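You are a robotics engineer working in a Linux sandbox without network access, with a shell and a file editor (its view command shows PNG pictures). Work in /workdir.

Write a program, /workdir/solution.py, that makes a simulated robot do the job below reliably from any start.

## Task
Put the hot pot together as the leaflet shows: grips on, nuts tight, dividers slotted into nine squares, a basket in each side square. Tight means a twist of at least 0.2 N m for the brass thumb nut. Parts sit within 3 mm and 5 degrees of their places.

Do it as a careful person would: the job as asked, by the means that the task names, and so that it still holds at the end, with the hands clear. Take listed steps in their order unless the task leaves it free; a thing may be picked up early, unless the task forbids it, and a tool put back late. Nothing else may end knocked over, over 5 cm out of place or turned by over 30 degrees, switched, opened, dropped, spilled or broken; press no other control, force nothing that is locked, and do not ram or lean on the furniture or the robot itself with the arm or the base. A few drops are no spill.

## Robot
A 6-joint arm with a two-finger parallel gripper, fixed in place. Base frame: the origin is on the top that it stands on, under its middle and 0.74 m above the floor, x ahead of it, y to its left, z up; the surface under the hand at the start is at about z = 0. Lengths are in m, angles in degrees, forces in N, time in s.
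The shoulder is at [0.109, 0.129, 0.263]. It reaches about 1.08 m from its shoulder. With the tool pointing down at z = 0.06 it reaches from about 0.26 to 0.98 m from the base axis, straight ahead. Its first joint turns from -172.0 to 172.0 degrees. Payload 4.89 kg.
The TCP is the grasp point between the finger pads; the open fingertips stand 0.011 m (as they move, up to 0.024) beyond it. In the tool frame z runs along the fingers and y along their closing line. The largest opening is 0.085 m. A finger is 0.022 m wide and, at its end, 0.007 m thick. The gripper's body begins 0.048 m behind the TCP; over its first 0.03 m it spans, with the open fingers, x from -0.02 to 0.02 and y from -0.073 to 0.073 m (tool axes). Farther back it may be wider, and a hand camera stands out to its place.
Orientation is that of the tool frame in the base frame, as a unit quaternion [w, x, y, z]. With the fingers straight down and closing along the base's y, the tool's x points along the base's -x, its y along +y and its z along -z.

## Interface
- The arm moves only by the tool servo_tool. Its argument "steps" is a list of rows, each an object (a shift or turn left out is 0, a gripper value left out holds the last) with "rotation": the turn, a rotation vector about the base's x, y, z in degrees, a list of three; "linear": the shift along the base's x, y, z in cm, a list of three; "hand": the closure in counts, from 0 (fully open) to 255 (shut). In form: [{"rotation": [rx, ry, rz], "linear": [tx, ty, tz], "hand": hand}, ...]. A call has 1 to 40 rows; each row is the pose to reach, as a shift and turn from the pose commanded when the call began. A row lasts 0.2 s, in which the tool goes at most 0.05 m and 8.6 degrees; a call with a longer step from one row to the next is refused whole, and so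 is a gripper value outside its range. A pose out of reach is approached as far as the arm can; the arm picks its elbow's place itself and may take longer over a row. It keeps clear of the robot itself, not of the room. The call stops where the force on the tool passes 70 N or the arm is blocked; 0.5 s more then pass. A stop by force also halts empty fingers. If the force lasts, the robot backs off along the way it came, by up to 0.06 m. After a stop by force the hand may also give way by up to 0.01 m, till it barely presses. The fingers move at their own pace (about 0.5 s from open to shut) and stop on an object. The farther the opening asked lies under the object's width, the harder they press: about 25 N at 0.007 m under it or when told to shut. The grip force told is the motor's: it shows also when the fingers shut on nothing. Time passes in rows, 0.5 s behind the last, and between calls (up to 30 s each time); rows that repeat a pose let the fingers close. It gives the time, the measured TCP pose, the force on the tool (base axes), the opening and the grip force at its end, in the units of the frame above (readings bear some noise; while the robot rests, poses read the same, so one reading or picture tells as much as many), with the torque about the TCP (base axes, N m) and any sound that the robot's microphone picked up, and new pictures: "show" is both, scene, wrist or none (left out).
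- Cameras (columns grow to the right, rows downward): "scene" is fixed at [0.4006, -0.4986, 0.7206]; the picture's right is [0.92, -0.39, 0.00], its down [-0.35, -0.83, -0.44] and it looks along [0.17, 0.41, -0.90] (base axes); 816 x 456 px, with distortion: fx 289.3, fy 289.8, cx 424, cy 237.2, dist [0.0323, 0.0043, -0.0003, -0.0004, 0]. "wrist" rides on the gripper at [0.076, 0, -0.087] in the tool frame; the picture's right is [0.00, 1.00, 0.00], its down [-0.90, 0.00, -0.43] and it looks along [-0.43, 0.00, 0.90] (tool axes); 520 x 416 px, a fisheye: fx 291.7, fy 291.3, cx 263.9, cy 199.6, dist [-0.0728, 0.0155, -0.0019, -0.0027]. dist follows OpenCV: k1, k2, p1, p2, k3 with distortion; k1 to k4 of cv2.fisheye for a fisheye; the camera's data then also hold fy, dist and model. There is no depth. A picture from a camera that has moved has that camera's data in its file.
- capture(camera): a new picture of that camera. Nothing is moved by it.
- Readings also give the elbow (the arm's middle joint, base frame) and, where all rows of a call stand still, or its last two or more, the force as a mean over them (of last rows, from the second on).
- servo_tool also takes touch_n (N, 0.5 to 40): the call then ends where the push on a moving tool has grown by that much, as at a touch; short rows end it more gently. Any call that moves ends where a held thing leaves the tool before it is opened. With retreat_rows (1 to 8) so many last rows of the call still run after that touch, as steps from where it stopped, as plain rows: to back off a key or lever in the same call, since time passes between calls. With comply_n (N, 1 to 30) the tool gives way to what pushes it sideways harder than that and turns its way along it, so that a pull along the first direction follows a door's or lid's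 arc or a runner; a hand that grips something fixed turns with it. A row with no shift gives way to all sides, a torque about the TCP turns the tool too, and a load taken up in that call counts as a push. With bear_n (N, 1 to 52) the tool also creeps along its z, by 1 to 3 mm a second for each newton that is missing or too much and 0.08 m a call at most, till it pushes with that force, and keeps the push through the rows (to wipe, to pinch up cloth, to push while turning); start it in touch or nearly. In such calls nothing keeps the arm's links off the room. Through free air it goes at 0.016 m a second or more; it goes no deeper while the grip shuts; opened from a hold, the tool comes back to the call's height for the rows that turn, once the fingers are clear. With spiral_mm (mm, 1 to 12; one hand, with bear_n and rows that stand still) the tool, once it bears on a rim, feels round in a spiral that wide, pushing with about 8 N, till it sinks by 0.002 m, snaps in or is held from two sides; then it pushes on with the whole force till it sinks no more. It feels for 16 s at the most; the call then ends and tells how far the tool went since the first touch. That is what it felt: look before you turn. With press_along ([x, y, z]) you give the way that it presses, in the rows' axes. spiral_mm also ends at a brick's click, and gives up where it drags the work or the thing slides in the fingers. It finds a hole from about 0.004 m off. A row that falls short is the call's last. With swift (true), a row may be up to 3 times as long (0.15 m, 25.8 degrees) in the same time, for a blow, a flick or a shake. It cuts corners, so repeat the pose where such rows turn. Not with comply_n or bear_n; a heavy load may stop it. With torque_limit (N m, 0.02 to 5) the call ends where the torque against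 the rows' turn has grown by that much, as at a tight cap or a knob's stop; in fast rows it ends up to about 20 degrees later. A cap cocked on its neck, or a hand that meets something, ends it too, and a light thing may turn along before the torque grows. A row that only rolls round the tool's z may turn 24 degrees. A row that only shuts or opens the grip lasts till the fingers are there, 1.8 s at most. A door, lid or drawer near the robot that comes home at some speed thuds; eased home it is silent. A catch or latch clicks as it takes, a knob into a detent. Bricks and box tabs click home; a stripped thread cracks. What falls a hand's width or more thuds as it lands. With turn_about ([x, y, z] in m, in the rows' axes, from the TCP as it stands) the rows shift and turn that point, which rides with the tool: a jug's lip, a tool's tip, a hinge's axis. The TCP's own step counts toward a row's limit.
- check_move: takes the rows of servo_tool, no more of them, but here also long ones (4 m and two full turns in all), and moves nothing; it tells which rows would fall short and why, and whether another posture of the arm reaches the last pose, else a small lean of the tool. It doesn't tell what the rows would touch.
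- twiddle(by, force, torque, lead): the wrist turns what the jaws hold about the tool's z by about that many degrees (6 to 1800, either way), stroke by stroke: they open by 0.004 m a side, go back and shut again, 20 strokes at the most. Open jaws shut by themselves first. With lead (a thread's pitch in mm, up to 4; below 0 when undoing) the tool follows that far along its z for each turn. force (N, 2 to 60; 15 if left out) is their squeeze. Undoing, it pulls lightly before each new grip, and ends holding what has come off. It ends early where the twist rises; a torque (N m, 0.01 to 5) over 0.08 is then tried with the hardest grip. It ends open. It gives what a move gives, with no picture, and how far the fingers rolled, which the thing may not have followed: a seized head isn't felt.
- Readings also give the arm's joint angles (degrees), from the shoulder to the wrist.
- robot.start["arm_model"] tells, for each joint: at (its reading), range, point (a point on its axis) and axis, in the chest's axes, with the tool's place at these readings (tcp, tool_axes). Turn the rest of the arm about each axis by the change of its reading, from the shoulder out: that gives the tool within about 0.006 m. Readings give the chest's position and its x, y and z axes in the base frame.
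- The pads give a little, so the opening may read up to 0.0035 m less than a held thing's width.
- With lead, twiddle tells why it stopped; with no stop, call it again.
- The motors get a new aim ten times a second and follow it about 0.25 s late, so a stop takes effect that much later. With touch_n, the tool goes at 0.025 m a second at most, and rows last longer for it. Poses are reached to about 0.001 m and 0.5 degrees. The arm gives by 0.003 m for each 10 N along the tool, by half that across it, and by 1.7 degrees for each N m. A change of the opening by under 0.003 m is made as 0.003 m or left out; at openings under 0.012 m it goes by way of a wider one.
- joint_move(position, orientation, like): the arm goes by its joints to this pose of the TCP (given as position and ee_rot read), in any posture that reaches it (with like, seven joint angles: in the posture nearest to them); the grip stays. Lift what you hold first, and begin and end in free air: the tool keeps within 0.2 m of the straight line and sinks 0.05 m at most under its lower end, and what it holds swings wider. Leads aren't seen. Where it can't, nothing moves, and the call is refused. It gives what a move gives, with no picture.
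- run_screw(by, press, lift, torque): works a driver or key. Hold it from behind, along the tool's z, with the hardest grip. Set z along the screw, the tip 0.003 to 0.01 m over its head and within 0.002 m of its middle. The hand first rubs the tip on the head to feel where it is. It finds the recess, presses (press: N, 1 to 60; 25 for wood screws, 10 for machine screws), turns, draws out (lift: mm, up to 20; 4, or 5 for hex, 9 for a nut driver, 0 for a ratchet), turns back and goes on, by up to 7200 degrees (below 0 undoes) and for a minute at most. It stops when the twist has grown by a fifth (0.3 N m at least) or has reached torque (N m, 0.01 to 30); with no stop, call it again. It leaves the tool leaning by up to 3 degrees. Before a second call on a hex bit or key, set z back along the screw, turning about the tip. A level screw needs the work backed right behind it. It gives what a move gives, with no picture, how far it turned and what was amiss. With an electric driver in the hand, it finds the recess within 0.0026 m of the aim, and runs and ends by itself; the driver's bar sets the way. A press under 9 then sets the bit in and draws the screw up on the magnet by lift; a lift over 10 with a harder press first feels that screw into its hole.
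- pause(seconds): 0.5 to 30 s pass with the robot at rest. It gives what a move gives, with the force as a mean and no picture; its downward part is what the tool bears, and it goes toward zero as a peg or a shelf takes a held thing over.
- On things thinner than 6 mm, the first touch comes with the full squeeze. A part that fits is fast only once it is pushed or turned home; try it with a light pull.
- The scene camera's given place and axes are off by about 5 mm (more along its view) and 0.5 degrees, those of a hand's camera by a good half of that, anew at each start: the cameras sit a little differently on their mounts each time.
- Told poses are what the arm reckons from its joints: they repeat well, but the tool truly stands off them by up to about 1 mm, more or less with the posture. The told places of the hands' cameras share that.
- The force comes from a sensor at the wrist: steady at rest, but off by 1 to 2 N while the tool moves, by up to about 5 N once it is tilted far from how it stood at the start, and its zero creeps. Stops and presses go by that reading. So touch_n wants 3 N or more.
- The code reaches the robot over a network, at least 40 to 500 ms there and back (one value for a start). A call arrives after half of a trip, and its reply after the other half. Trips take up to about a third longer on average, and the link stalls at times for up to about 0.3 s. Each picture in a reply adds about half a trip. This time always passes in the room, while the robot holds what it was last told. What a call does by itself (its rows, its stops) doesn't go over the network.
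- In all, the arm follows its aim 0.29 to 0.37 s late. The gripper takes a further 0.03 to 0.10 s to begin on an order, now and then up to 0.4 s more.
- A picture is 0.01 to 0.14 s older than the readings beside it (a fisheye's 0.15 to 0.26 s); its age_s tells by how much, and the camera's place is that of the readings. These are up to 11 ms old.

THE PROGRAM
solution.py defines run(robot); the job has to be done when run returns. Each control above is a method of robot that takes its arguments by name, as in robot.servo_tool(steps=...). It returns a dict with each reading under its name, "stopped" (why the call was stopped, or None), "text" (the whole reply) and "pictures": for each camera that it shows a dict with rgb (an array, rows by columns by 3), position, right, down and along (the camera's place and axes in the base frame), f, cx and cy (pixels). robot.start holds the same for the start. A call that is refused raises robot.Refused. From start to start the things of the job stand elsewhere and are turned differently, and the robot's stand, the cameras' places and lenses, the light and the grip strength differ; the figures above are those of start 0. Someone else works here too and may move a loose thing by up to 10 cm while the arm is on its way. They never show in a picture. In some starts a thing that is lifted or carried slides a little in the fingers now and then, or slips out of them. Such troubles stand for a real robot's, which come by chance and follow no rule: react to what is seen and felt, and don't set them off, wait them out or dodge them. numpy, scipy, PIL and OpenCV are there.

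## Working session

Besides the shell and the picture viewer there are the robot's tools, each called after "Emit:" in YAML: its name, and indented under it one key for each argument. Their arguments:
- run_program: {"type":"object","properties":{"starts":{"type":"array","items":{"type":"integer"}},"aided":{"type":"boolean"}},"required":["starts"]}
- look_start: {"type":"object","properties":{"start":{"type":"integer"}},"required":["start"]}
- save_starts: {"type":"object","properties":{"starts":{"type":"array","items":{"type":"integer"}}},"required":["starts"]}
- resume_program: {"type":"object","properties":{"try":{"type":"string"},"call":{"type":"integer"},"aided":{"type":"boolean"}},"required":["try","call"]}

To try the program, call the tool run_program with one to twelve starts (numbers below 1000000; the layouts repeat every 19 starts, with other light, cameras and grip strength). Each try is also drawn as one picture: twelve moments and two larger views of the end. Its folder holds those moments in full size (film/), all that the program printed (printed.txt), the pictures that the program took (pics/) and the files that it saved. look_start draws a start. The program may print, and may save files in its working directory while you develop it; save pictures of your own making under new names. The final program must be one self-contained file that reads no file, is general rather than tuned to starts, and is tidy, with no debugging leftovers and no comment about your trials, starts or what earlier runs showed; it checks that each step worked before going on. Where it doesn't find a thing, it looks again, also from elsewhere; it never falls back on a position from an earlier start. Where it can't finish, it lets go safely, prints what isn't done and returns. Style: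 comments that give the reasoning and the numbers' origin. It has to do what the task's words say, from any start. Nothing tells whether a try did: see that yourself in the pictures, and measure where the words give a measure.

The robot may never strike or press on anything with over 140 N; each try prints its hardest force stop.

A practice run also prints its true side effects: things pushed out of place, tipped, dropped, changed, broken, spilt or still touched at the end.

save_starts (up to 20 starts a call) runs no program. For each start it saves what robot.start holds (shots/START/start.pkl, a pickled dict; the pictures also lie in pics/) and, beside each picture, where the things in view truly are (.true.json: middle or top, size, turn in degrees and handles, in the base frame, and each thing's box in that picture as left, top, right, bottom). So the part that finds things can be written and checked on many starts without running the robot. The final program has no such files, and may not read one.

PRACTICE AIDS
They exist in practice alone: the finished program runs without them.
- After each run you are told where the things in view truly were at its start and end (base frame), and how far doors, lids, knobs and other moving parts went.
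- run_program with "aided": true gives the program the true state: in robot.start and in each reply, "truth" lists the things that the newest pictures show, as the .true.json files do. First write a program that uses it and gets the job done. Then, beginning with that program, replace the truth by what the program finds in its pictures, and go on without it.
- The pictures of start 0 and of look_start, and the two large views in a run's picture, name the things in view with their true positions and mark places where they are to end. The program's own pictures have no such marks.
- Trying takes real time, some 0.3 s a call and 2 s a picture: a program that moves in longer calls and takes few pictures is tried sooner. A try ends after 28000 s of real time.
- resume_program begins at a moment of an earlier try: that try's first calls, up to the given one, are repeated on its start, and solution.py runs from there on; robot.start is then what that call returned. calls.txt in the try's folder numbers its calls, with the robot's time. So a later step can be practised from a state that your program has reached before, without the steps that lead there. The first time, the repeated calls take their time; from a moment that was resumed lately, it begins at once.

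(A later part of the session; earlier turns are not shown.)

```bash
cd /workdir; cat dev/src/30_arm.py dev/src/60_cell.py dev/src/90_job.py
```

```text
# ---------------------------------------------------------------------------------- moving

# Openings that the jaws reach at these closure counts, as the gripper reads them.
JAW_OPENINGS = [0.0, 0.0099, 0.0211, 0.0320, 0.0419, 0.0640, 0.0851]
JAW_COUNTS = [255, 224, 192, 160, 128, 64, 0]
ROW_SHIFT, ROW_TURN = 0.042, 7.0               # a row may go 0.05 m and 8.6 degrees


def to_polar(pose):
    """[radius, bearing, z, yaw from the arm's plane, pitch, roll] about the first joint. Paths that
    are straight in these terms neither cut through the base nor wind the wrist past its stop."""
    out = pose[:3] - SHOULDER
    swing = posture(pose[None])[1][0]
    yaw = swing + wrap(pose[3] - swing)
    return np.array([math.hypot(out[0], out[1]), bearing(out), pose[2], yaw - bearing(out), *pose[4:]])


def from_polar(polar):
    flat = SHOULDER + polar[:, :1] * heading(polar[:, 1])
    return np.column_stack([flat[:, :2], polar[:, 2], polar[:, 3] + polar[:, 1], polar[:, 4:]])


def in_rows(dense):
    """Picks rows from a densely sampled path, starting and ending gently."""
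    turns = Rotation.from_matrix(tool_axes(dense))
    cost = np.maximum(np.linalg.norm(np.diff(dense[:, :3], axis=0), axis=1) / ROW_SHIFT,
                      np.degrees((turns[1:] * turns[:-1].inv()).magnitude()) / ROW_TURN)
    along = np.concatenate([[0.0], np.cumsum(cost + 1e-9)])
    count = math.ceil(along[-1]) + 2
    pace = np.minimum(1.0, 0.4 * np.minimum(np.arange(count) + 1, count - np.arange(count)))
    at = np.cumsum(pace) / pace.sum() * along[-1]
    return np.column_stack([np.interp(at, along, column) for column in dense.T])


def polar_path(corners):
    legs = [from_polar(np.linspace(a, b, 30)) for a, b in zip(corners, corners[1:])]
    return in_rows(np.vstack(legs))


def above(polar, height):
    """A polar pose raised to `height`, and drawn in as far as the arm's reach then calls for."""
    if polar[2] >= height:
        return polar
    options = np.array([[polar[0] - inward, polar[1], height, *polar[3:]] for inward in np.arange(0.0, 0.1, 0.01)])
    return options[np.argmax(posture(from_polar(options))[0] > 0.002)]


def is_free(rows, start, balls, blocks, margin):
    """Whether these rows keep `margin` off everything. From a start that is closer than that to
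    something, they have to lead steadily out. In passing, the arm may use a little of the reach
    that is kept in reserve."""
    poses = np.vstack([start, rows, (rows[1:] + rows[:-1]) / 2])
    gaps = clearance(poses, balls, blocks, overreach=0.004)
    leaving = max(gaps[0], -0.05) - 0.002 + 0.1 * np.linalg.norm(poses[:, :3] - start[:3], axis=1)
    return (gaps >= np.minimum(margin, leaving))[1:].all()


def route(start, goal, balls, blocks, lowest):
    """Rows that go up to at least `lowest`, across and down, 15 mm off everything or at need 6 mm
    (or as far off as the ends are); or None. Where no plain arc will do, the arm swings before or
    after it changes its reach, or turns the hand at mid reach, if need be well ahead of the pole."""
    ends = clearance(np.array([start, goal]), balls, blocks)
    if ends[1] < 0:
        return None
    a, b = to_polar(start), to_polar(goal)
    half, ahead = (a + b) / 2, np.array([1.0, 0.7, 1.0, 1.0, 1.0, 1.0])
    detours = ([], [(a[0], half)], [(b[0], half)], *([(radius, a), (radius, b)] for radius in (0.55, 0.75, 0.42)),
               [(a[0], (a + half) / 2), (0.55, half), (0.55, b)], [(b[0] - 0.1, b)],
               [(0.75, a * ahead), (0.75, b * ahead)])
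    for margin, detour, height in itertools.product((0.015, 0.006), detours, lowest + np.array([0.0, 0.05, 0.12, 0.2])):
        over_a, over_b = above(a, height), above(b, height)
        level = max(over_a[2], over_b[2])
        rows = polar_path([a, over_a, *([radius, c[1], level, *c[3:]] for radius, c in detour), over_b, b])
        if is_free(rows, start, balls, blocks, np.clip(ends.min() - 0.002, 0.0, margin)):
            return rows
    return None


class Arm:
    """The robot's controls in terms of absolute poses."""

    def __init__(self, robot):
        self.robot = robot
        self.mount = np.zeros(6)
        self.bias = np.zeros(3)
        self.sightings = []
        self.take(robot.start)

    def take(self, reading):
        """Keeps a reading. Rows count from the last commanded pose, which is taken to be the
        measured one; so each move also works off the small error that the last one left."""
        self.reading = reading
        w, x, y, z = reading["ee_rot"]
        self.point = np.array(reading["position"], float) - self.bias
        self.axes = Rotation.from_quat([x, y, z, w]).as_matrix()
        self.opening = reading["opening"]
        return reading

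    @property
    def pose(self):
        return pose_of(self.point, self.axes)

    @property
    def holds(self):
        """Whether the jaws press on something; the thinnest thing, a divider, reads about 1.5 mm."""
        return self.reading["grip_force"] > 3.0 and self.opening > 0.0007

    def rows_to(self, poses):
        turns = Rotation.from_matrix(tool_axes(poses) @ self.axes.T)
        return [{"linear": ((pose[:3] - self.point) * 100).tolist(), "rotation": turn.tolist()}
                for pose, turn in zip(poses, turns.as_rotvec(degrees=True))]

    def call(self, control, **arguments):
        """Works one of the robot's controls; returns why it was stopped, if it was."""
        try:
            return self.take(getattr(self.robot, control)(**arguments))["stopped"] or ""
        except self.robot.Refused as refusal:
            raise Trouble(f"{control} was refused: {refusal}") from refusal

    def servo(self, rows, **options):
        held = self.holds and "hand" not in rows[0]
        stop = self.call("servo_tool", steps=rows, **options)
        if "left the tool" in stop or (held and not self.holds):
            raise Dropped("it slipped out of the fingers", self.point)
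        return stop

    def follow(self, poses, **options):
        """Runs through the poses and comes to rest; tells whether a touch that was asked for ended
        that. From anything else that stops it, the arm draws back the way it came."""
        most = 22 if np.ptp(poses[:, 3]) > 90 else 39      # a call stays under half a turn
        for part in np.array_split(poses, math.ceil(len(poses) / most)):
            path, rows = np.vstack([self.pose, part]), self.rows_to(part)
            stop = self.servo(rows + rows[-1:], **options)
            if "force" in stop and "touch_n" in options:
                return True
            if stop:
                here = np.argmin([np.abs(self.offset_to(pose) * [1, 1, 1, 0.005, 0.005, 0.005]).sum() for pose in path])
                self.servo(self.rows_to(self.line_to(path[max(0, here - 2)])))
            if stop or "out of reach" in self.reading["text"]:
                raise Stuck(f"a move ended early: {stop or 'out of reach'}")
        return False

    def offset_to(self, goal):
        offset = goal - self.pose
        offset[3] = wrap(offset[3])
        return offset

    def line_to(self, goal):
        return in_rows(self.pose + np.linspace(0, self.offset_to(goal), 10))

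    def straight(self, goal):
        self.follow(self.line_to(goal))

    def settle_on(self, goal):
        """Each move ends up to 1 mm and 0.5 degrees off, so it is repeated for a better end."""
        for _ in range(4):
            offset = self.offset_to(goal)
            if np.abs(offset[:3]).max() < 0.00025 and np.abs(offset[3:]).max() < 0.15:
                break
            self.straight(goal)

    def feel(self, goal, force, pace=0.002):
        """A slow straight move (`pace` a row, as a stop takes effect 0.3 s late) that ends at a
        touch; tells whether it did."""
        offset = self.offset_to(goal)
        count = min(39, math.ceil(np.linalg.norm(offset[:3]) / pace + 0.1))
        return self.follow(self.pose + np.linspace(0, offset, count + 1)[1:], touch_n=force)

    def jaws(self, *openings):
        counts = np.interp([*openings, openings[-1], openings[-1]], JAW_OPENINGS, JAW_COUNTS)
        self.servo([{"hand": float(count)} for count in counts])

    def shut_on(self, width, over):
        """Shuts the jaws and tells whether they stop on a thing this wide, or up to `over` wider.
        From wide open the fingertips swing down fast, and could ram the table. So on a wide thing
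        they go in the gripper's smallest steps, to 7 mm under its width, which gives the full squeeze."""
        self.jaws(*np.arange(width - 0.007, self.opening - 0.003, 0.0035)[::-1] if width > 0.04 else [0.0])
        note('shut', width, self.opening, self.reading['grip_force'], self.pose, self.reading['ft_force'])  #DBG
        return self.holds and -min(0.004, width / 2) < self.opening - width < over

    def look(self):
        """A picture from the hand, after a rest longer than the picture's age."""
        self.servo([{}] * 2, show="wrist")
        view = View(self.reading["pictures"]["wrist"], self.opening, self.mount)
        self.sightings.append((view.told_axes, self.reading["position"] - view.told_place))
        return view

    def find_bias(self):
        """The told places of the tool and of its camera disagree by up to a millimetre, the same
        way all over the table. Pictures taken all ways round tell that from the fixed step
        between the two; from here on the tool is read in the camera's terms."""
        design = np.vstack([np.hstack([axes, np.eye(3)[:, :2]]) for axes, _ in self.sightings])
        steps = np.concatenate([step for _, step in self.sightings])
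        self.bias[:2] = np.linalg.lstsq(design, steps, rcond=None)[0][3:]
        self.take(self.reading)


# ---------------------------------------------------------------------------------- the bench

CAMERA = np.array([0.076, 0.0, -0.087])        # the hand camera in the tool's axes
OVER_ALL = 0.40                                # a TCP height that clears even the leaflet
OVER_PARTS = KNOB_TOP + 0.02                   # what travels lower may meet a basket that was moved
TURNS = np.array([0, 20, -20, 45, -45, 90, -90, 135, -135, 180])    # to try, the smallest first


class Bench:
    """What is known of the things on the table, and moving and looking among them."""

    def __init__(self, robot):
        self.robot = robot
        self.arm = Arm(robot)
        self.pot = self.rack = None
        self.room = []             # the leaflet and the wall behind it
        self.overview = []         # the first pictures of the table
        self.parts = []            # grips, nuts and baskets that stand on the table
        self.racked = []           # the dividers in the rack
        self.filled = []           # the pot's seats that have their parts
        self.lost = None           # a spot near which a part has gone astray
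        self.stray = None          # that part, any way up, once it has been seen
        self.dragged = np.zeros(3)  # how far the rack was pulled from its place
        self.held = None           # in the tool's axes

    def fitted(self, *kinds):
        return [seat.on(self.pot)[0] for seat in self.filled if seat.kind in kinds]

    def blocks(self, but=()):
        things = [self.pot, self.rack, *self.room, *self.parts, *self.fitted("basket")]
        return ([b for thing in things if thing and thing not in but for b in blocks_of(thing)]
                + ([block_round(self.stray)] if self.stray and self.stray not in but else []))

    def details(self):
        """The same obstacles, but with the pot and the rack piece by piece, and without the stray."""
        things = [*self.room, *self.parts, *self.racked, *self.fitted(*SKINS)]
        return ([b for thing in things for b in blocks_of(thing)]
                + [b for thing in (self.pot, self.rack) if thing for b in details_of(thing)])

    def balls(self):
        hand = hand_balls(self.arm.opening)
        return np.vstack([hand, load_balls(self.held)]) if self.held else hand

    def way(self, start, goal, balls):
        hang = max((balls[:, 3] - balls[:, :3] @ tool_axes(pose)[2]).max() for pose in (start, goal))
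        return route(start, goal, balls, self.blocks(), OVER_PARTS + hang)

    def travel(self, goals):
        """Goes to the first of these poses that the arm can get to; returns its index."""
        goals, balls, stops = np.array(goals), self.balls(), 0
        for index in np.flatnonzero(clearance(goals, balls, self.blocks()) > 0.002):
            rows = self.way(self.arm.pose, goals[index], balls)
            if rows is None:
                continue
            try:
                self.arm.follow(rows)
                return index
            except Stuck as stuck:
                note('STUCK', stuck)  #DBG
                stops += 1
                if stops > 1 or "out of reach" not in str(stuck):
                    raise
        raise NoWay("the arm has no free way there")

    def look_at(self, target, away, yaws=None, tilts=(0, 15, 30, 45), high=10.0):
        """A picture of a point from `away`, with the first of these tilts and yaws that the arm
        can get to. The camera looks 25 degrees ahead of the fingers, which hide the picture's
        lower half; so the target is put `high` degrees above the picture's middle."""
        goals = []
        for tilt, yaw in itertools.product(tilts, self.arm.pose[3] + TURNS if yaws is None else yaws):
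            pose = make_pose(target, yaw, tilt + high - 25.0)
            sight = heading(yaw) * math.sin(math.radians(tilt)) - UP * math.cos(math.radians(tilt))
            goals.append(shifted(pose, -away * sight - tool_axes(pose) @ CAMERA))
        self.travel(goals)
        return self.arm.look()

    def look_round(self, point):
        """Four pictures from above a point, which show the table to about 0.55 m round it."""
        swing = posture(make_pose(point, 0.0)[None])[1][0]
        views = []
        for turn in (-135, -45, 45, 135):
            with contextlib.suppress(NoWay):
                self.travel([make_pose(point, swing + turn)])
                views.append(self.arm.look())
        return views or [self.arm.look()]

    def rise(self):
        """Goes up from the start pose. Far round to its right, the arm also has to swing forward
        to get its elbow past the pole."""
        start = to_polar(self.arm.pose)
        for swing in range(0, 45, 5):
            rows = polar_path([start, above(start + [0, swing, 0, 0, 0, 0], OVER_ALL)])
            if is_free(rows, self.arm.pose, self.balls(), [], 0.015):
                self.arm.follow(rows)
                return

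    def survey(self):
        """Finds the pot, the leaflet and the parts, and the true mount of the hand camera."""
        self.rise()
        self.arm.jaws(0.085)
        views = self.find_pot()
        self.see_room(views)

        # Pictures from two heights tell the camera's shift on its mount from its tilt, and those
        # with the pot far to one side tell its roll. As told, the camera is 3 mm off, and the
        # grips' holes have 0.6 mm of play. The room to stand aside is along the leaflet.
        facing = self.room[0].yaw if self.room else bearing(self.pot.place)
        stations = [(turn, side) for turn, sides in ((0, (-1, 0, 1)), (180, (1, 0, -1))) for side in sides]
        for turn, side in stations:
            spot = self.pot.point([0, 0, 0.06]) + 0.2 * side * heading(facing + 90.0)
            with contextlib.suppress(NoWay):           # the other stations will do
                views.append(self.look_at(spot, 0.28, facing + turn + TURNS, (15, 0, 30)))
        self.pot, share, self.arm.mount = fit(views, self.pot, ON_TABLE, (12, 6, 3, 2), calibrate=True)
        note('calib', self.pot, share, self.arm.mount[:3] * 1e3, np.degrees(self.arm.mount[3:]), *self.room)  #DBG
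        self.arm.find_bias()
        note('bias', self.arm.bias * 1e3)  #DBG
        if share < 0.45:
            raise Trouble("the pot's outline does not fit the pictures")
        self.overview = views
        self.see_room(views)
        self.update_parts(views, self.pot.place, 0.62)

    def see_room(self, views):
        for _, place, yaw in spot_leaflets(views, self.pot.place)[:1]:
            leaflet = upright("leaflet", place, yaw)
            self.room = [leaflet, spot_wall(views, leaflet)]

    def find_pot(self):
        """From above, a pot scores about 0.75 and other things about 0.3; from afar they are closer.
        The arm only moves over a sure one, or else over the best that it saw from where it started."""
        room = (SHOULDER, 0.9)
        found = spot_pots([View(self.robot.capture(camera="scene")["pictures"]["scene"])], *room)
        if not found or found[0][0] < 0.55:
            found = sorted(found + spot_pots(self.look_round(self.arm.point), *room), key=lambda f: -f[0])
        for _, place, _ in found[:4]:
            views = self.look_round(place + OVER_ALL * UP)
            for score, place, yaw in spot_pots(views, place, 0.35)[:1]:
                note('pot', score, found[0][0])  #DBG
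                if score > 0.45:
                    self.pot = upright("pot", place, yaw)
                    return views
        raise Trouble("the pot was not found")

    def update_parts(self, views, centre, half):
        """Takes over what these pictures show within `half` of a point, and forgets things that
        they ought to show there but do not."""
        def in_sight(thing):
            top = thing.point([0, 0, PATCHES[thing.kind][1]])[None, None]
            return apart(thing.place, centre) < half - 0.01 and any(
                np.isfinite(view.read(view.rgb[..., 0], top)).all() for view in views)

        fixed = [b for thing in (self.pot, *self.room) for b in blocks_of(thing)]
        if not self.rack or apart(self.rack.place, centre) < half:
            # Its dividers hide much of the rack, so its colour gives its place only within 4 cm.
            for _, place, _ in spot_parts(views, "rack", centre, half, fixed)[:1]:
                if not self.rack or apart(place, self.rack.place) > 0.05:
                    self.rack = upright("rack", place, self.rack.yaw if self.rack else 0.0)
        if self.rack:
            fixed.append(block(self.rack.place, 0.0, 0.0, 0.0, RACK_TOP, 0.1))
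        for kind in LOOSE_KINDS:
            elsewhere = [part.point(BODIES[kind]) for part in (*self.fitted(kind), self.stray) if part and part.kind == kind]
            found = spot_parts([view.without(elsewhere) for view in views], kind, centre, half, fixed)
            note('spot', kind, [(round(s, 2), *p[:2].round(3).tolist(), int(y)) for s, p, y in found])  #DBG
            seen = [upright(kind, place, yaw) for _, place, yaw in found]
            self.parts = seen + [part for part in self.parts if part.kind != kind or not (
                in_sight(part) or any(apart(part.place, other.place) < 0.025 for other in seen))]
        note('rack', self.rack)  #DBG

    def table_pieces(self):
        """Spots round the pot from which, together, the whole table within reach shows."""
        spots = [self.pot.point(radius * heading(turn + 45 * radius))
                 for radius, turn in itertools.product((0.25, 0.5), range(0, 360, 45))]
        blocks = STAND + [b for thing in self.room for b in blocks_of(thing)]
        return [spot for spot in spots if distance(spot, blocks) > 0.03 and apart(spot, SHOULDER) < 1.05]

    def search(self, found):
        """Looks over the table, piece by piece, till `found()` holds; tells whether it does."""
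        for spot in self.table_pieces():
            if found():
                break
            with contextlib.suppress(NoWay):           # the other pieces overlap this one
                self.update_parts([self.look_at(spot, 0.38)], spot, 0.25)
        return found()


# ---------------------------------------------------------------------------------- the job

ANY_TURN = range(0, 360, 15)
SEATS = ([Seat("grip", [side * STUD_X, 0.0, LUG_TOP], (90, -90)) for side in (1, -1)]
         + [Seat("nut", [side * STUD_X, 0.0, NUT_REST], ANY_TURN) for side in (1, -1)]
         + [Seat("divider", [0.0, side * SLOT_X, POT_FLOOR], (0, 180), slots_up=True) for side in (1, -1)]
         + [Seat("divider", [side * SLOT_X, 0.0, POT_FLOOR], (90, -90)) for side in (1, -1)]
         + [Seat("basket", SQUARE_X * heading(turn) + POT_FLOOR * UP, ANY_TURN) for turn in (0.0, 90.0, 180.0, 270.0)])


MOST_SETBACKS, MOST_STEPS = 8, 24              # on the way to one seat


class Job(Rescuer):
    def open_seats(self):
        """The empty seats of the leaflet's first step that is not done."""
        empty = [seat for seat in SEATS if seat not in self.filled]
        return [seat for seat in empty if (seat.kind, seat.slots_up) == (empty[0].kind, empty[0].slots_up)]

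    def finish(self, seat):
        self.stray = None
        if seat.kind == "nut":
            self.tighten(seat)
        self.filled.append(seat)
        self.lost = None
        self.pot.kind = POT_KINDS[len(self.fitted("grip"))]

    def fill(self, seat):
        if not self.held:
            self.arm.jaws(0.085)
            self.look_into_pot(self.arm.pose[3], self.arm.pose[3] + 180.0)
            if seat.kind == "divider":
                self.fetch_divider(seat.slots_up, seat.on(self.pot))
            else:
                self.fetch_part(seat.kind, seat.on(self.pot))
        self.put(seat)
        self.lost = self.pot.point(seat.place)         # till it is known to sit
        self.let_go()
        if not self.sits(seat, self.arm.look):
            raise Trouble(f"the {seat.kind} does not sit in its place")
        self.finish(seat)

    def inspect(self):
        """Only the baskets stand loose in the finished pot, so they are checked once more."""
        self.arm.jaws(0.085)
        self.look_into_pot(self.arm.pose[3], self.arm.pose[3] + 180.0)
        for seat in [seat for seat in self.filled if seat.kind == "basket"]:
            knob = seat.on(self.pot)[0].middle
            if not self.sits(seat, functools.partial(self.look_at, knob, 0.2)):
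                self.filled.remove(seat)
                raise Astray("a basket has left its place", knob)

    def mend(self, trouble):
        """Frees the hand after a setback. A part that would not go in is set down, to be taken anew."""
        if isinstance(trouble, Astray):
            self.lost = trouble.spot
        if self.held and not isinstance(trouble, Dropped):
            self.put_aside()
            self.move_on()
        else:
            self.back_off()

    def work(self):
        trouble, steps, setbacks = None, collections.Counter(), collections.Counter()
        while True:
            seats, stage = self.open_seats(), len(self.filled)
            steps[stage] += 1
            if steps[stage] > MOST_STEPS or setbacks[stage] > MOST_SETBACKS:
                raise Trouble("too many setbacks")
            note('==', seats[0].kind if seats else 'inspect', bool(trouble), self.lost)  #DBG
            try:
                if trouble:
                    self.mend(trouble)
                elif not seats:
                    return self.inspect()
                elif self.lost is None:
                    self.fill(seats[0])
                elif seat := self.recover(seats):
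                    self.finish(seat)
                trouble = None
            except Trouble as setback:
                print(f"Setback: {setback}")
                note('TROUBLE', setback)  #DBG
                trouble = setback
                setbacks[stage] += 1
                if isinstance(setback, Dropped):
                    self.held = None

    def leave(self):
        """Sets down what is still held, on a free spot or else right below, and takes the hand clear."""
        with contextlib.suppress(Trouble):
            if self.held:
                self.put_aside()
        with contextlib.suppress(Trouble):
            while self.held and not self.arm.feel(raised(self.arm.pose, -0.1), 4.0, pace=0.004):
                pass
        with contextlib.suppress(Trouble):
            self.back_off()


def run(robot):
    job = Job(robot)
    try:
        job.survey()
        job.work()
    except Trouble as trouble:
        job.leave()
        missing = [seat.kind for seat in SEATS if seat not in job.filled]
        print(f"Stopped: {trouble}. Not done: {', '.join(missing) or 'the last check'}.")
```

```bash
cd /workdir; cat dev/src/70_take.py dev/src/80_put.py
```

```text
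# ---------------------------------------------------------------------------------- taking things

# Where each kind is pinched: the height on it, and how far the fingertips go past that point. On
# flat things this leaves them 3 to 4 mm over the table.
PINCH = {"grip": (0.010, 0.0055), "nut": (0.011, 0.0055), "basket": (0.094, 0.013), "divider": (0.046, 0.012)}
HOVER = 0.07                                   # from here the open jaws frame a thing in the picture

# The pads leave a thing free along its x. It may also slide downward in them, and pivot a little.
IN_JAWS = spread(0.005, 0.001, 0.00002, 0.2, 0.02, 0.7)
SLIDING = spread(0.0002, 0.0002, 0.005, 0.3, 1.0, 0.7)


class Grasp:
    def __init__(self, thing, turn, pitch, width, opening, cost):
        height, past = PINCH[thing.kind]
        if height < 0.02:
            height += 0.009 * abs(math.sin(math.radians(pitch)))     # a leaning pad's corner dips
        yaw = thing.yaw + turn
        pinch = make_pose(thing.point([0, 0, height]), yaw, pitch)
        self.pose = shifted(pinch, (past - finger_reach(width)) * tool_axes(pinch)[:, 2])
        self.turn, self.pitch, self.width, self.opening, self.cost = turn, pitch, width, opening, cost
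        self.thing = thing
        self.posed = upright(thing.kind, thing.place, yaw) if thing.kind in ROUND_KINDS else thing

    def on(self, thing):
        return Grasp(thing, self.turn, self.pitch, self.width, self.opening, self.cost)


def grasps(thing):
    """Ways to take a thing. Leaning gains reach and gets round neighbours; it costs more towards
    the camera's side, where the camera comes low and sees the thing at a slant."""
    leans = {0: 0.0, -15: 1.0, -30: 2.0, 15: 2.0, -45: 3.5, 30: 4.0}
    if thing.kind == "divider":
        leans = {-20: 0.0, -30: 1.0, -40: 3.0}     # so that the camera sees its near end
        jaws = [(0, 0.002, 0.016, 0.0)]
    elif thing.kind == "grip":
        jaws = [(0, 2 * GRIP_HALF[1], 0.046, 0.0), (90, 2 * GRIP_HALF[0], 0.085, 3.0)]
    else:
        width = 2 * (NUT_RADIUS if thing.kind == "nut" else KNOB_RADIUS)
        jaws = [(turn, width, 0.042, 0.0) for turn in range(0, 180, 15)]
    return [Grasp(thing, turn + flip, pitch, width, opening, cost + leans[pitch])
            for turn, width, opening, cost in jaws for flip in (0, 180) for pitch in leans]


def in_tool(thing, pose):
    axes = tool_axes(pose)
    return Thing(thing.kind, (thing.place - pose[:3]) @ axes, axes.T @ thing.axes)


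def tool_pose(held, seat):
    """The tool pose that brings a held thing onto its seat."""
    axes = seat.axes @ held.axes.T
    return pose_of(seat.place - axes @ held.place, axes)


class Picker(Bench):
    """Takes things from the table and keeps track of how they lie in the jaws."""

    def turning(self, poses):
        """How far the wrist has to turn to each pose, in half turns."""
        now = to_polar(self.arm.pose)[3]
        return np.array([abs(to_polar(pose)[3] - now) for pose in poses]) / 180.0

    def seat_costs(self, held, opening, seats):
        """For each of these seats, how awkward it is to bring a thing held like this there."""
        poses = np.array([tool_pose(held, seat) for seat in seats])
        balls = hand_balls(opening)
        body = balls[balls[:, 2] < -0.03]
        gaps = np.min([clearance(poses, body, self.blocks()), clearance(poses, balls, self.blocks(but=[self.pot])),
                       clearance(raised(poses, 0.09), balls, self.blocks())], axis=0)
        return np.where(gaps > 0.001, 100.0 * np.maximum(0.0, 0.02 - gaps) + self.turning(poses), np.inf)

    def best_grasp(self, things, seats, blocks_for):
        """The easiest grasp on any of these things with which it can also be put in place."""
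        options = []
        for thing in things:
            blocks = blocks_for(thing)
            for opening, group in itertools.groupby(grasps(thing), lambda grasp: grasp.opening):
                group = list(group)
                poses = np.array([grasp.pose for grasp in group])
                gaps = np.min([clearance(raised(poses, lift), hand_balls(opening), blocks)
                               for lift in (0.0, HOVER / 2, HOVER, 0.13)], axis=0)
                costs = 250.0 * np.maximum(0.0, 0.015 - gaps) + self.turning(poses)
                options += [(grasp.cost + cost, grasp) for grasp, cost, gap in zip(group, costs, gaps) if gap > 0.002]
        for _, grasp in sorted(options, key=lambda option: option[0]):
            held = in_tool(grasp.posed, grasp.pose)
            if (np.isfinite(self.seat_costs(held, grasp.width + 0.012, seats)).any()
                    and self.way(self.arm.pose, raised(grasp.pose, HOVER), hand_balls(grasp.opening)) is not None):
                return grasp
        return None

    def close_on(self, grasp):
        """Comes down from the hover pose, shuts the jaws and checks what they hold by its width."""
        if self.arm.feel(grasp.pose, 8.0, pace=0.005):
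            self.arm.straight(raised(self.arm.pose, HOVER))
            raise Astray(f"the hand met something on its way down to the {grasp.thing.kind}", grasp.thing.place)
        self.arm.settle_on(grasp.pose)
        if not self.arm.shut_on(grasp.width, over=0.003):
            width = self.arm.opening
            self.arm.jaws(grasp.opening)
            self.arm.straight(raised(grasp.pose, HOVER))
            raise Astray(f"the jaws shut to {width * 1000:.1f} mm, which is no {grasp.thing.kind}", grasp.thing.place)
        note('grasp', grasp.thing, grasp.turn, grasp.pitch)  #DBG
        self.width = self.arm.opening
        # The pads bring the thing into their middle and into line with them.
        held = in_tool(grasp.posed, self.arm.pose)
        planned = in_tool(grasp.posed, grasp.pose)
        self.held = Thing(held.kind, held.place * [1, 0, 1], planned.axes)

    def fetch_part(self, kind, seats):
        """Picks up a grip, a nut or a basket. Since things may be moved at any time, it is looked
        at from above with its neighbours, and once more between the open jaws."""
        def of_kind():
            return [part for part in self.parts if part.kind == kind]

        def choose(parts):
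            return self.best_grasp(parts, seats, lambda part: self.blocks(but=[part]))

        looked, doubts = None, 0
        for _ in range(10):
            if not self.search(of_kind):
                raise Astray(f"no {kind} stands on the table", self.pot.place)
            grasp = choose([part for part in of_kind() if looked is not None and apart(part.place, looked) < 0.03])
            grasp = grasp or choose(of_kind())
            spot = (grasp.thing if grasp else of_kind()[0]).place
            if looked is None or apart(spot, looked) > 0.03:
                yaws = grasp.pose[3] + TURNS if grasp else None
                self.update_parts([self.look_at(spot, 0.33, yaws)], spot, 0.2)
                looked = spot
                continue
            if not grasp:
                break
            self.arm.jaws(grasp.opening)
            self.travel([raised(grasp.pose, HOVER)])
            seen, share, _ = fit([self.arm.look()], grasp.posed, ON_TABLE, (14, 6, 3))
            note('hover', seen, share, (seen.place - grasp.thing.place) * 1e3)  #DBG
            if share < 0.4:
                looked, doubts = None, doubts + 1
                if doubts > 2:
                    break
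                continue
            grasp.thing.place = seen.place * [1, 1, 0]
            if kind not in ROUND_KINDS:
                grasp.thing.axes = level_axes(seen.yaw)
            if apart(seen.place, spot) < 0.006:
                self.parts.remove(grasp.thing)
                self.close_on(grasp.on(grasp.thing))
                self.held = self.seen_in_jaws(self.arm.look(), IN_JAWS)[0]
                self.arm.straight(raised(self.arm.pose, 0.11))
                return
        self.parts = [part for part in self.parts if apart(part.place, spot) > 0.015]
        raise Astray(f"the {kind} does not stand so that it can be taken as usual", spot)

    def find_dividers(self):
        """The dividers in the rack, each with whether its slots seem to be up. The look is repeated
        from another side till it is squarely on the rack and has all their ends in sight."""
        for attempt in range(4):
            if not self.search(lambda: self.rack):
                raise Trouble("the rack is nowhere to be seen")
            aim = self.rack
            yaws = sorted(aim.yaw + np.arange(0.0, 360.0, 90.0), key=lambda yaw: abs(wrap(yaw - self.arm.pose[3])))
            self.arm.jaws(0.085)
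            view = self.look_at(aim.place + RACK_TOP * UP, 0.28, np.roll(yaws, -min(attempt, 1)), high=15.0)
            self.update_parts([view], aim.place, 0.2)
            lines, self.racked = spot_dividers([view], self.rack.place), []
            for _, place, yaw in lines:
                divider = upright("divider", place + (RACK_TOP - DIVIDER_HEIGHT) * UP, yaw)
                shift, plain = divider_shift(view, divider)
                note('divider', divider.moved(np.array([shift, 0, 0, 0, 0, 0])), plain)  #DBG
                if plain > 0.3:
                    self.racked.append(divider.moved(np.array([shift, 0, 0, 0, 0, 0])))
            if self.racked:
                self.rack = rack_under(self.racked, self.rack.place)
                square = apart(self.rack.place, aim.place) < 0.04 and abs(wrap(self.rack.yaw - aim.yaw, 90.0)) < 20
                if attempt == 3 or (square and len(self.racked) == len(lines)):
                    return [(divider, slots_up(view, divider)) for divider in self.racked]
        raise Astray("no divider stands in the rack", self.rack.place)

    def hover_over(self, grasp):
        """Looks at a divider from just above. Tells whether its slots are up, or None if it is not
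        in its place any more."""
        self.arm.jaws(grasp.opening)
        self.travel([raised(grasp.pose, HOVER)])
        view, ends = self.arm.look(), (near_end(grasp.thing, self.arm.axes),)
        shift, plain = divider_shift(view, grasp.thing, ends)
        note('hover', shift * 1e3, plain)  #DBG
        return slots_up(view, grasp.thing, ends) if plain > 0.3 and abs(shift) < 0.004 else None

    def take_divider(self, grasp):
        self.racked.remove(grasp.thing)
        self.close_on(grasp)

    def divider_grasp(self, dividers, among, seats):
        def blocks_for(divider):
            return self.blocks(but=[self.rack]) + [b for other in among if other is not divider for b in blocks_of(other)]

        return self.best_grasp(dividers, seats, blocks_for)

    def within_reach(self, seats, way=np.zeros(3)):
        """Those of the rack's dividers that the hand could take if the rack were moved by `way`."""
        moved = [Thing("divider", divider.place + way, divider.axes) for divider in self.racked]
        return [divider for divider, there in zip(self.racked, moved) if self.divider_grasp([there], moved, seats)]

    def slide_rack(self, way):
        """Moves the rack by the divider that is held in it: as far along `way` as the arm reaches,
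        and as leaves the rack 1 cm off everything else."""
        shifts = np.linspace(0.0, 1.0, 13)[1:, None] * way
        blocks, rack = self.blocks(but=[self.rack]), self.rack.point(box(DIVIDER_HALF, 0.08, 0.01, 0.06))
        free = clearance(shifted(self.arm.pose, shifts), hand_balls(0.016), blocks) > 0.002
        outline = np.linspace(rack[:, None], rack[None], 9).reshape(-1, 3)
        free &= distance(outline + shifts[:, None], blocks + STAND).min(1) > 0.01
        if free[0]:
            start = self.arm.point
            self.arm.feel(shifted(self.arm.pose, shifts[np.cumprod(free).sum() - 1]), 20.0)
            moved = (self.arm.point - start) * [1, 1, 0]
            note('slid rack', moved * 1e3, self.arm.reading['ft_force'])  #DBG
            self.dragged += moved
            for thing in (self.rack, *self.racked):
                thing.place = thing.place + moved
            self.arm.straight(shifted(self.arm.pose, -0.001 * unit(way)))       # off the posts again

    def bring_rack_in_reach(self, seats):
        """The hand can only lean along a divider, so those that stand crosswise may be too far or
        too near for it. It then moves the rack by one that it can take; tells whether it did."""
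        handles = self.within_reach(seats)
        if len(handles) in (0, len(self.racked)):
            return False
        ways = [shift * self.rack.axes[:, 1] for shift in (0.0, 0.02, -0.02, 0.04, -0.04, 0.07, -0.07)]
        way = max(ways, key=lambda way: len(self.within_reach(seats, way)))
        if not way.any():
            return False
        leading = max(handles, key=lambda divider: divider.place @ way)
        grasp = self.divider_grasp([leading], self.racked, seats)
        if self.hover_over(grasp) is not None:
            self.take_divider(grasp)
            self.slide_rack(way + 0.01 * unit(way))
            self.let_go()
        return True

    def fetch_divider(self, up, seats):
        """Picks up a divider that has its slots up, or down. The look from close by decides that.
        Before the last one is lifted out, it takes the rack back to its place."""
        other_way = []
        for attempt in range(6):
            dividers = [(divider, seems_up) for divider, seems_up in self.find_dividers()
                        if all(apart(divider.place, place) > 0.01 for place in other_way)]
            if not dividers:
                raise Astray(f"the rack holds no divider with its slots {'up' if up else 'down'}", self.rack.place)
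            if attempt < 2 and not other_way and self.bring_rack_in_reach(seats):
                continue
            likely = [divider for divider, seems_up in dividers if seems_up == up]
            grasp = self.divider_grasp(likely or [divider for divider, _ in dividers], self.racked, seats)
            is_up = self.hover_over(grasp) if grasp else None
            if is_up == up:
                self.take_divider(grasp)
                if len(self.fitted("divider")) == 3 and self.dragged.any():
                    self.slide_rack(-self.dragged)
                self.arm.straight(raised(self.arm.pose, 0.11))
                return
            if is_up is not None:
                other_way.append(grasp.thing.place)
        raise Trouble("no divider could be taken from the rack")

    def let_go(self):
        """Opens just far enough to come free, and backs away upward."""
        self.held = None
        self.arm.jaws(min(0.085, max(self.width + 0.010, 0.014)))
        self.arm.straight(raised(self.arm.pose, HOVER))

    def load(self, held):
        """A held thing in the base frame."""
        return Thing(held.kind, self.arm.point + self.arm.axes @ held.place, self.arm.axes @ held.axes)

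    def seen_in_jaws(self, view, leeway, lower=0.0):
        """How the held thing lies by this picture, and how well that fits. Where it fits badly,
        what was thought before stands."""
        if abs(self.held.axes[1, 0]) > 0.7:                # held by its ends
            leeway = leeway[[1, 0, 2, 4, 3, 5]]
        load = self.load(self.held)
        load.place[2] -= lower
        seen, share, _ = fit([view], load, leeway, (10, 5, 2))
        seen = in_tool(seen, self.arm.pose)
        pivot = Rotation.from_matrix(seen.axes @ self.held.axes.T).as_rotvec() * [0, 1, 0]
        note('load', seen.kind, lower, (seen.place - self.held.place) * 1e3, np.degrees(pivot[1]), share)  #DBG
        if share < 0.4:
            return self.held, 0.0
        return Thing(seen.kind, seen.place * [1, 0, 1], Rotation.from_rotvec(pivot).as_matrix() @ self.held.axes), share

    def see_slide(self, view):
        """Follows a held grip that has slid down in the jaws."""
        seen, _ = max((self.seen_in_jaws(view, SLIDING, lower) for lower in (0.0, 0.005)), key=lambda fitted: fitted[1])
        if np.linalg.norm(seen.place - self.held.place) > 0.001:
            note('SLID')  #DBG
            self.held = seen


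def rack_under(dividers, near):
    """The rack that has these dividers in its slots, and lies nearest to a rough place."""
    yaw = dividers[0].yaw + np.median([wrap(divider.yaw - dividers[0].yaw, 180.0) for divider in dividers])
    along, across, _ = (np.array([divider.place - near for divider in dividers]) @ level_axes(yaw)).T
    middles = [across.min() - slot for slot in RACK_SLOTS]
    middle = min(middles, key=lambda m: abs(m) + 10.0 * max(0.0, across.max() - m - RACK_SLOTS[-1] - 0.01))
    return upright("rack", near + level_axes(yaw) @ [np.median(along), middle, 0.0], yaw)


def near_end(divider, axes):
    """The sign of the divider's end that lies on the camera's side of the tool."""
    return int(np.sign(divider.axes[:, 0] @ axes[:, 0]))


# ---------------------------------------------------------------------------------- fitting

NUT_REST = 0.0775                              # the nut slides this low on the stud before it bites

# The height of a thing's foot from which it is felt down, with room for a slide in the jaws.
LEAD_IN = {"grip": STUD_TOP + 0.012, "nut": STUD_TOP + 0.012, "divider": RIM_TOP + 0.016, "basket": RIM_TOP + 0.016}
# So close to its seat's height a thing can't be standing on an edge any more, and may have slid
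# by as much. A grip may slide by more than that, so the camera has to follow it.
NEARLY_DOWN = {"grip": 0.003, "nut": 0.005, "divider": 0.018, "basket": 0.022}


class Seat:
    """A part's place in the pot's own axes, and the turns in which it fits there."""

    def __init__(self, kind, place, turns, slots_up=False):
        self.kind, self.place, self.turns, self.slots_up = kind, np.array(place), turns, slots_up

    def on(self, pot):
        return [upright(self.kind, pot.point(self.place), pot.yaw + turn) for turn in self.turns]


class Fitter(Picker):
    """Puts held things in their places on the pot."""
    spirals_left = 9               # feeling round may drag the pot by 5 mm, and it has to stay within 5 cm

    def fit_pot(self, views, leeway):
        """The pot by these pictures, and how well it fits. The edges of the baskets' knobs, and of
        what is held (then there is just one picture), would pass for the pot's own."""
        bodies = [basket.point(BODIES["basket"]) for basket in self.fitted("basket")]
        bodies += [self.load(self.held).skin] if self.held else []
        pot, share, _ = fit([view.without(bodies) for view in views], self.pot, leeway)
        note('pot', pot, share, (pot.place - self.pot.place) * 1e3)  #DBG
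        return upright(pot.kind, pot.place * [1, 1, 0], pot.yaw), share

    def look_into_pot(self, *yaws):
        """Measures the pot, which slides and turns when it is worked on, from above its middle. The
        camera's errors drop out between opposite yaws, and also with the one yaw that the hand will
        have at work. A fit that moves the pot far is repeated on new pictures."""
        away = 0.31 if self.held and self.held.kind == "basket" else 0.26
        for _ in range(4):
            views = [self.look_at(self.pot.point([0, 0, 0.06]), away, yaw + TURNS, (15, 0, 30)) for yaw in yaws]
            pot, share = self.fit_pot(views, ON_TABLE)
            if share > 0.4 and apart(pot.place, self.pot.place) < 0.015:
                self.pot = pot
                return
            for _, place, turn in spot_pots(views, self.pot.place, 0.15)[:1]:
                pot = upright(self.pot.kind, place, self.pot.yaw + wrap(turn - self.pot.yaw, 180.0))
                self.pot = fit(views, pot, ON_TABLE, (14, 6, 3))[0]
        raise Trouble("the pot is not where it was")

    def pot_stands(self, view, kind):
        """Checks the pot in a picture from just over a seat. From over its inside that also tells
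        its place as the hand sees it; over a lug too little of it shows for that."""
        pot, share = self.fit_pot([view], UNTURNED)
        inside = kind in ("divider", "basket")
        stands = share > 0.4 and apart(pot.place, self.pot.place) < (0.003 if inside else 0.008)
        if stands and inside:
            self.pot = pot
        return stands

    def press_down(self, height, force=6.0):
        """Feels straight down to a little under a height, and tells whether it met anything. A
        brush with a chamfer on the way doesn't end it."""
        for _ in range(3):
            before = self.arm.point[2]
            if not self.arm.feel(make_pose([*self.arm.point[:2], height - 0.007], *self.arm.pose[3:]), force):
                return False
            note('lowered', (self.arm.point[2] - height) * 1e3, self.arm.reading['ft_force'])  #DBG
            if self.arm.point[2] < height + 0.002 or before - self.arm.point[2] < 0.003:
                break
        return True

    def lower(self, seat, feel_round):
        """Feels the held thing down to its seat, and may feel round for that if it stands on an edge.
        A divider that then sinks with an end over 4 mm aside has gone down beside its guide."""
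        def height():
            return tool_pose(self.held, seat)[2]

        for on_edge in (False, True) if feel_round and self.spirals_left else (False,):
            if on_edge:
                self.spirals_left -= 1
                self.arm.servo([{}] * 5, bear_n=10.0, spiral_mm=2.5, press_along=[0, 0, -1])
                note('spiral', (self.arm.pose - tool_pose(self.held, seat))[:3] * 1e3, self.arm.offset_to(tool_pose(self.held, seat))[3:])  #DBG
                self.arm.straight(raised(self.arm.pose, 0.001))
            if not self.press_down(height()):
                return False
            if seat.kind == "grip" and self.arm.point[2] > height() + NEARLY_DOWN[seat.kind]:
                self.see_slide(self.arm.look())
            if self.arm.point[2] < height() + NEARLY_DOWN[seat.kind]:
                aside = np.abs((self.load(self.held).skin - seat.skin) @ seat.axes[:, 1]).max()
                note('aside', aside * 1e3)  #DBG
                return seat.kind != "divider" or aside < 0.004
        return False

    def put(self, seat):
        """Brings the held thing onto its seat, and still holds it. For what goes into the pot, a
        new look comes before feeling round, since that may shift it in the jaws."""
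        lift = LEAD_IN[seat.kind] - seat.place[2]
        for again in range(3):
            costs = self.seat_costs(self.held, self.width + 0.012, seat.on(self.pot))
            choice = costs.argmin()
            if costs[choice] == np.inf:
                raise Trouble(f"the hand cannot get to the {seat.kind}'s place")

            def lead_in():
                return raised(tool_pose(self.held, seat.on(self.pot)[choice]), lift)

            if again:
                self.look_into_pot(lead_in()[3])
            self.travel([lead_in()])
            view = self.arm.look()
            if not self.pot_stands(view, seat.kind) and not again:
                continue
            if seat.kind == "grip":
                self.see_slide(view)
            self.arm.settle_on(lead_in())
            if self.lower(seat.on(self.pot)[choice], feel_round=again or seat.kind in ("grip", "nut")):
                return
            self.arm.straight(raised(self.arm.pose, lead_in()[2] - self.arm.point[2]))
        raise Trouble(f"the {seat.kind} does not go into its place")

    def feel_top(self, point):
        """Presses lightly on a point with a fingertip, and tells how far above it something is met
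        (-0.007 if nothing is)."""
        self.arm.jaws(0.0)
        taps = [make_pose(point - 0.003 * heading(yaw + 90.0) + finger_reach(0.0) * UP, yaw)
                for yaw in self.arm.pose[3] + TURNS]
        tap = taps[self.travel([raised(tap, 0.035) for tap in taps])]
        proud = self.arm.point[2] - tap[2] if self.press_down(tap[2]) else -0.007
        self.arm.straight(raised(tap, HOVER))
        return proud

    def sits(self, seat, look):
        """Checks a part on its seat, by touch or in the picture that `look()` takes."""
        wanted = seat.on(self.pot)[0]
        if seat.kind == "divider":
            return abs(self.feel_top(wanted.point([0, 0, DIVIDER_HEIGHT]))) < 0.0025
        if seat.kind == "nut":
            return True            # taking it anew to turn it will tell
        view = look()
        if seat.kind == "basket":  # measured against the pot in the same picture, by its knob alone
            self.pot_stands(view, seat.kind)
            wanted = upright("knob", self.pot.point(seat.place), 0.0)
        seen, share, _ = fit([view], wanted, ON_TABLE, (10, 5, 2))
        note('sits', seat.kind, share, (seen.place - wanted.place) * 1e3)  #DBG
        return share > 0.35 and apart(seen.place, wanted.place) < 0.0022

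    def turn_nut(self, seat, proud, undo):
        """Turns down a nut that stands `proud` of its place, and tells whether the twist rose. It
        runs 5.5 mm on a 1 mm thread, after up to a turn to catch it. The stop at 0.25 N m is a
        quarter more than is asked and about all that a weak grip holds; fingers that slip on the
        tight nut still work it a little tighter."""
        lower = NUT_REST + NUT_HEIGHT - NUT_TOP - proud
        grasps = [Grasp(nut.moved(np.array([0, 0, -lower, 0, 0, 0])), 0, 0, 2 * NUT_RADIUS, 0.036, 0.0)
                  for nut in seat.on(self.pot)]
        grasps.sort(key=lambda grasp: self.turning([grasp.pose])[0])
        self.arm.jaws(grasps[0].opening)
        grasp = grasps[self.travel([raised(grasp.pose, HOVER) for grasp in grasps])]
        self.close_on(grasp)
        self.held = None
        if undo:
            self.arm.call("twiddle", by=-400, force=25, torque=0.5, lead=-1.0)
            note('undo', self.arm.pose[2:4] * [1e3, 1], [l for l in self.arm.reading['text'].split('\n')[12:]])  #DBG
        lowest = grasp.pose[2] - proud
        for torque in [0.25] * 8 + [0.22] * 3:
            lead = 1.0 if self.arm.point[2] > lowest + 0.0015 else 0.01    # no lower than the nut goes
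            tight = "torque" in self.arm.call("twiddle", by=720, force=15, torque=torque, lead=lead)
            note('twiddle', self.arm.pose[2:4] * [1e3, 1], [l for l in self.arm.reading['text'].split('\n')[12:]], [(t['centre'], t['yaw']) for t in self.arm.reading.get('truth', []) if 'nut' in t['name'] and t['centre'][2] > 0.05])  #DBG
            if tight:
                self.arm.call("twiddle", by=90, force=15, torque=0.32, lead=0.01)
                note('twiddle', [l for l in self.arm.reading['text'].split('\n')[12:]])  #DBG
                break
            if self.arm.point[2] < lowest - 0.001:
                self.arm.straight(raised(self.arm.pose, lowest - self.arm.point[2]))
        self.arm.straight(raised(self.arm.pose, HOVER))
        return tight

    def tighten(self, seat):
        """A nut is done when the twist has risen and its top is felt where a nut on the grip has
        it. One that binds higher up has caught askew, and is undone by a turn first."""
        top = self.pot.point([*seat.place[:2], NUT_TOP])
        proud, tight = NUT_REST + NUT_HEIGHT - NUT_TOP, False
        for _ in range(3):
            tight = self.turn_nut(seat, max(proud, 0.0), undo=tight and proud > 0)
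            proud = self.feel_top(top)
            if tight and abs(proud) < 0.0025:
                return
        raise Astray("the nut does not come tight on its grip", top)
```

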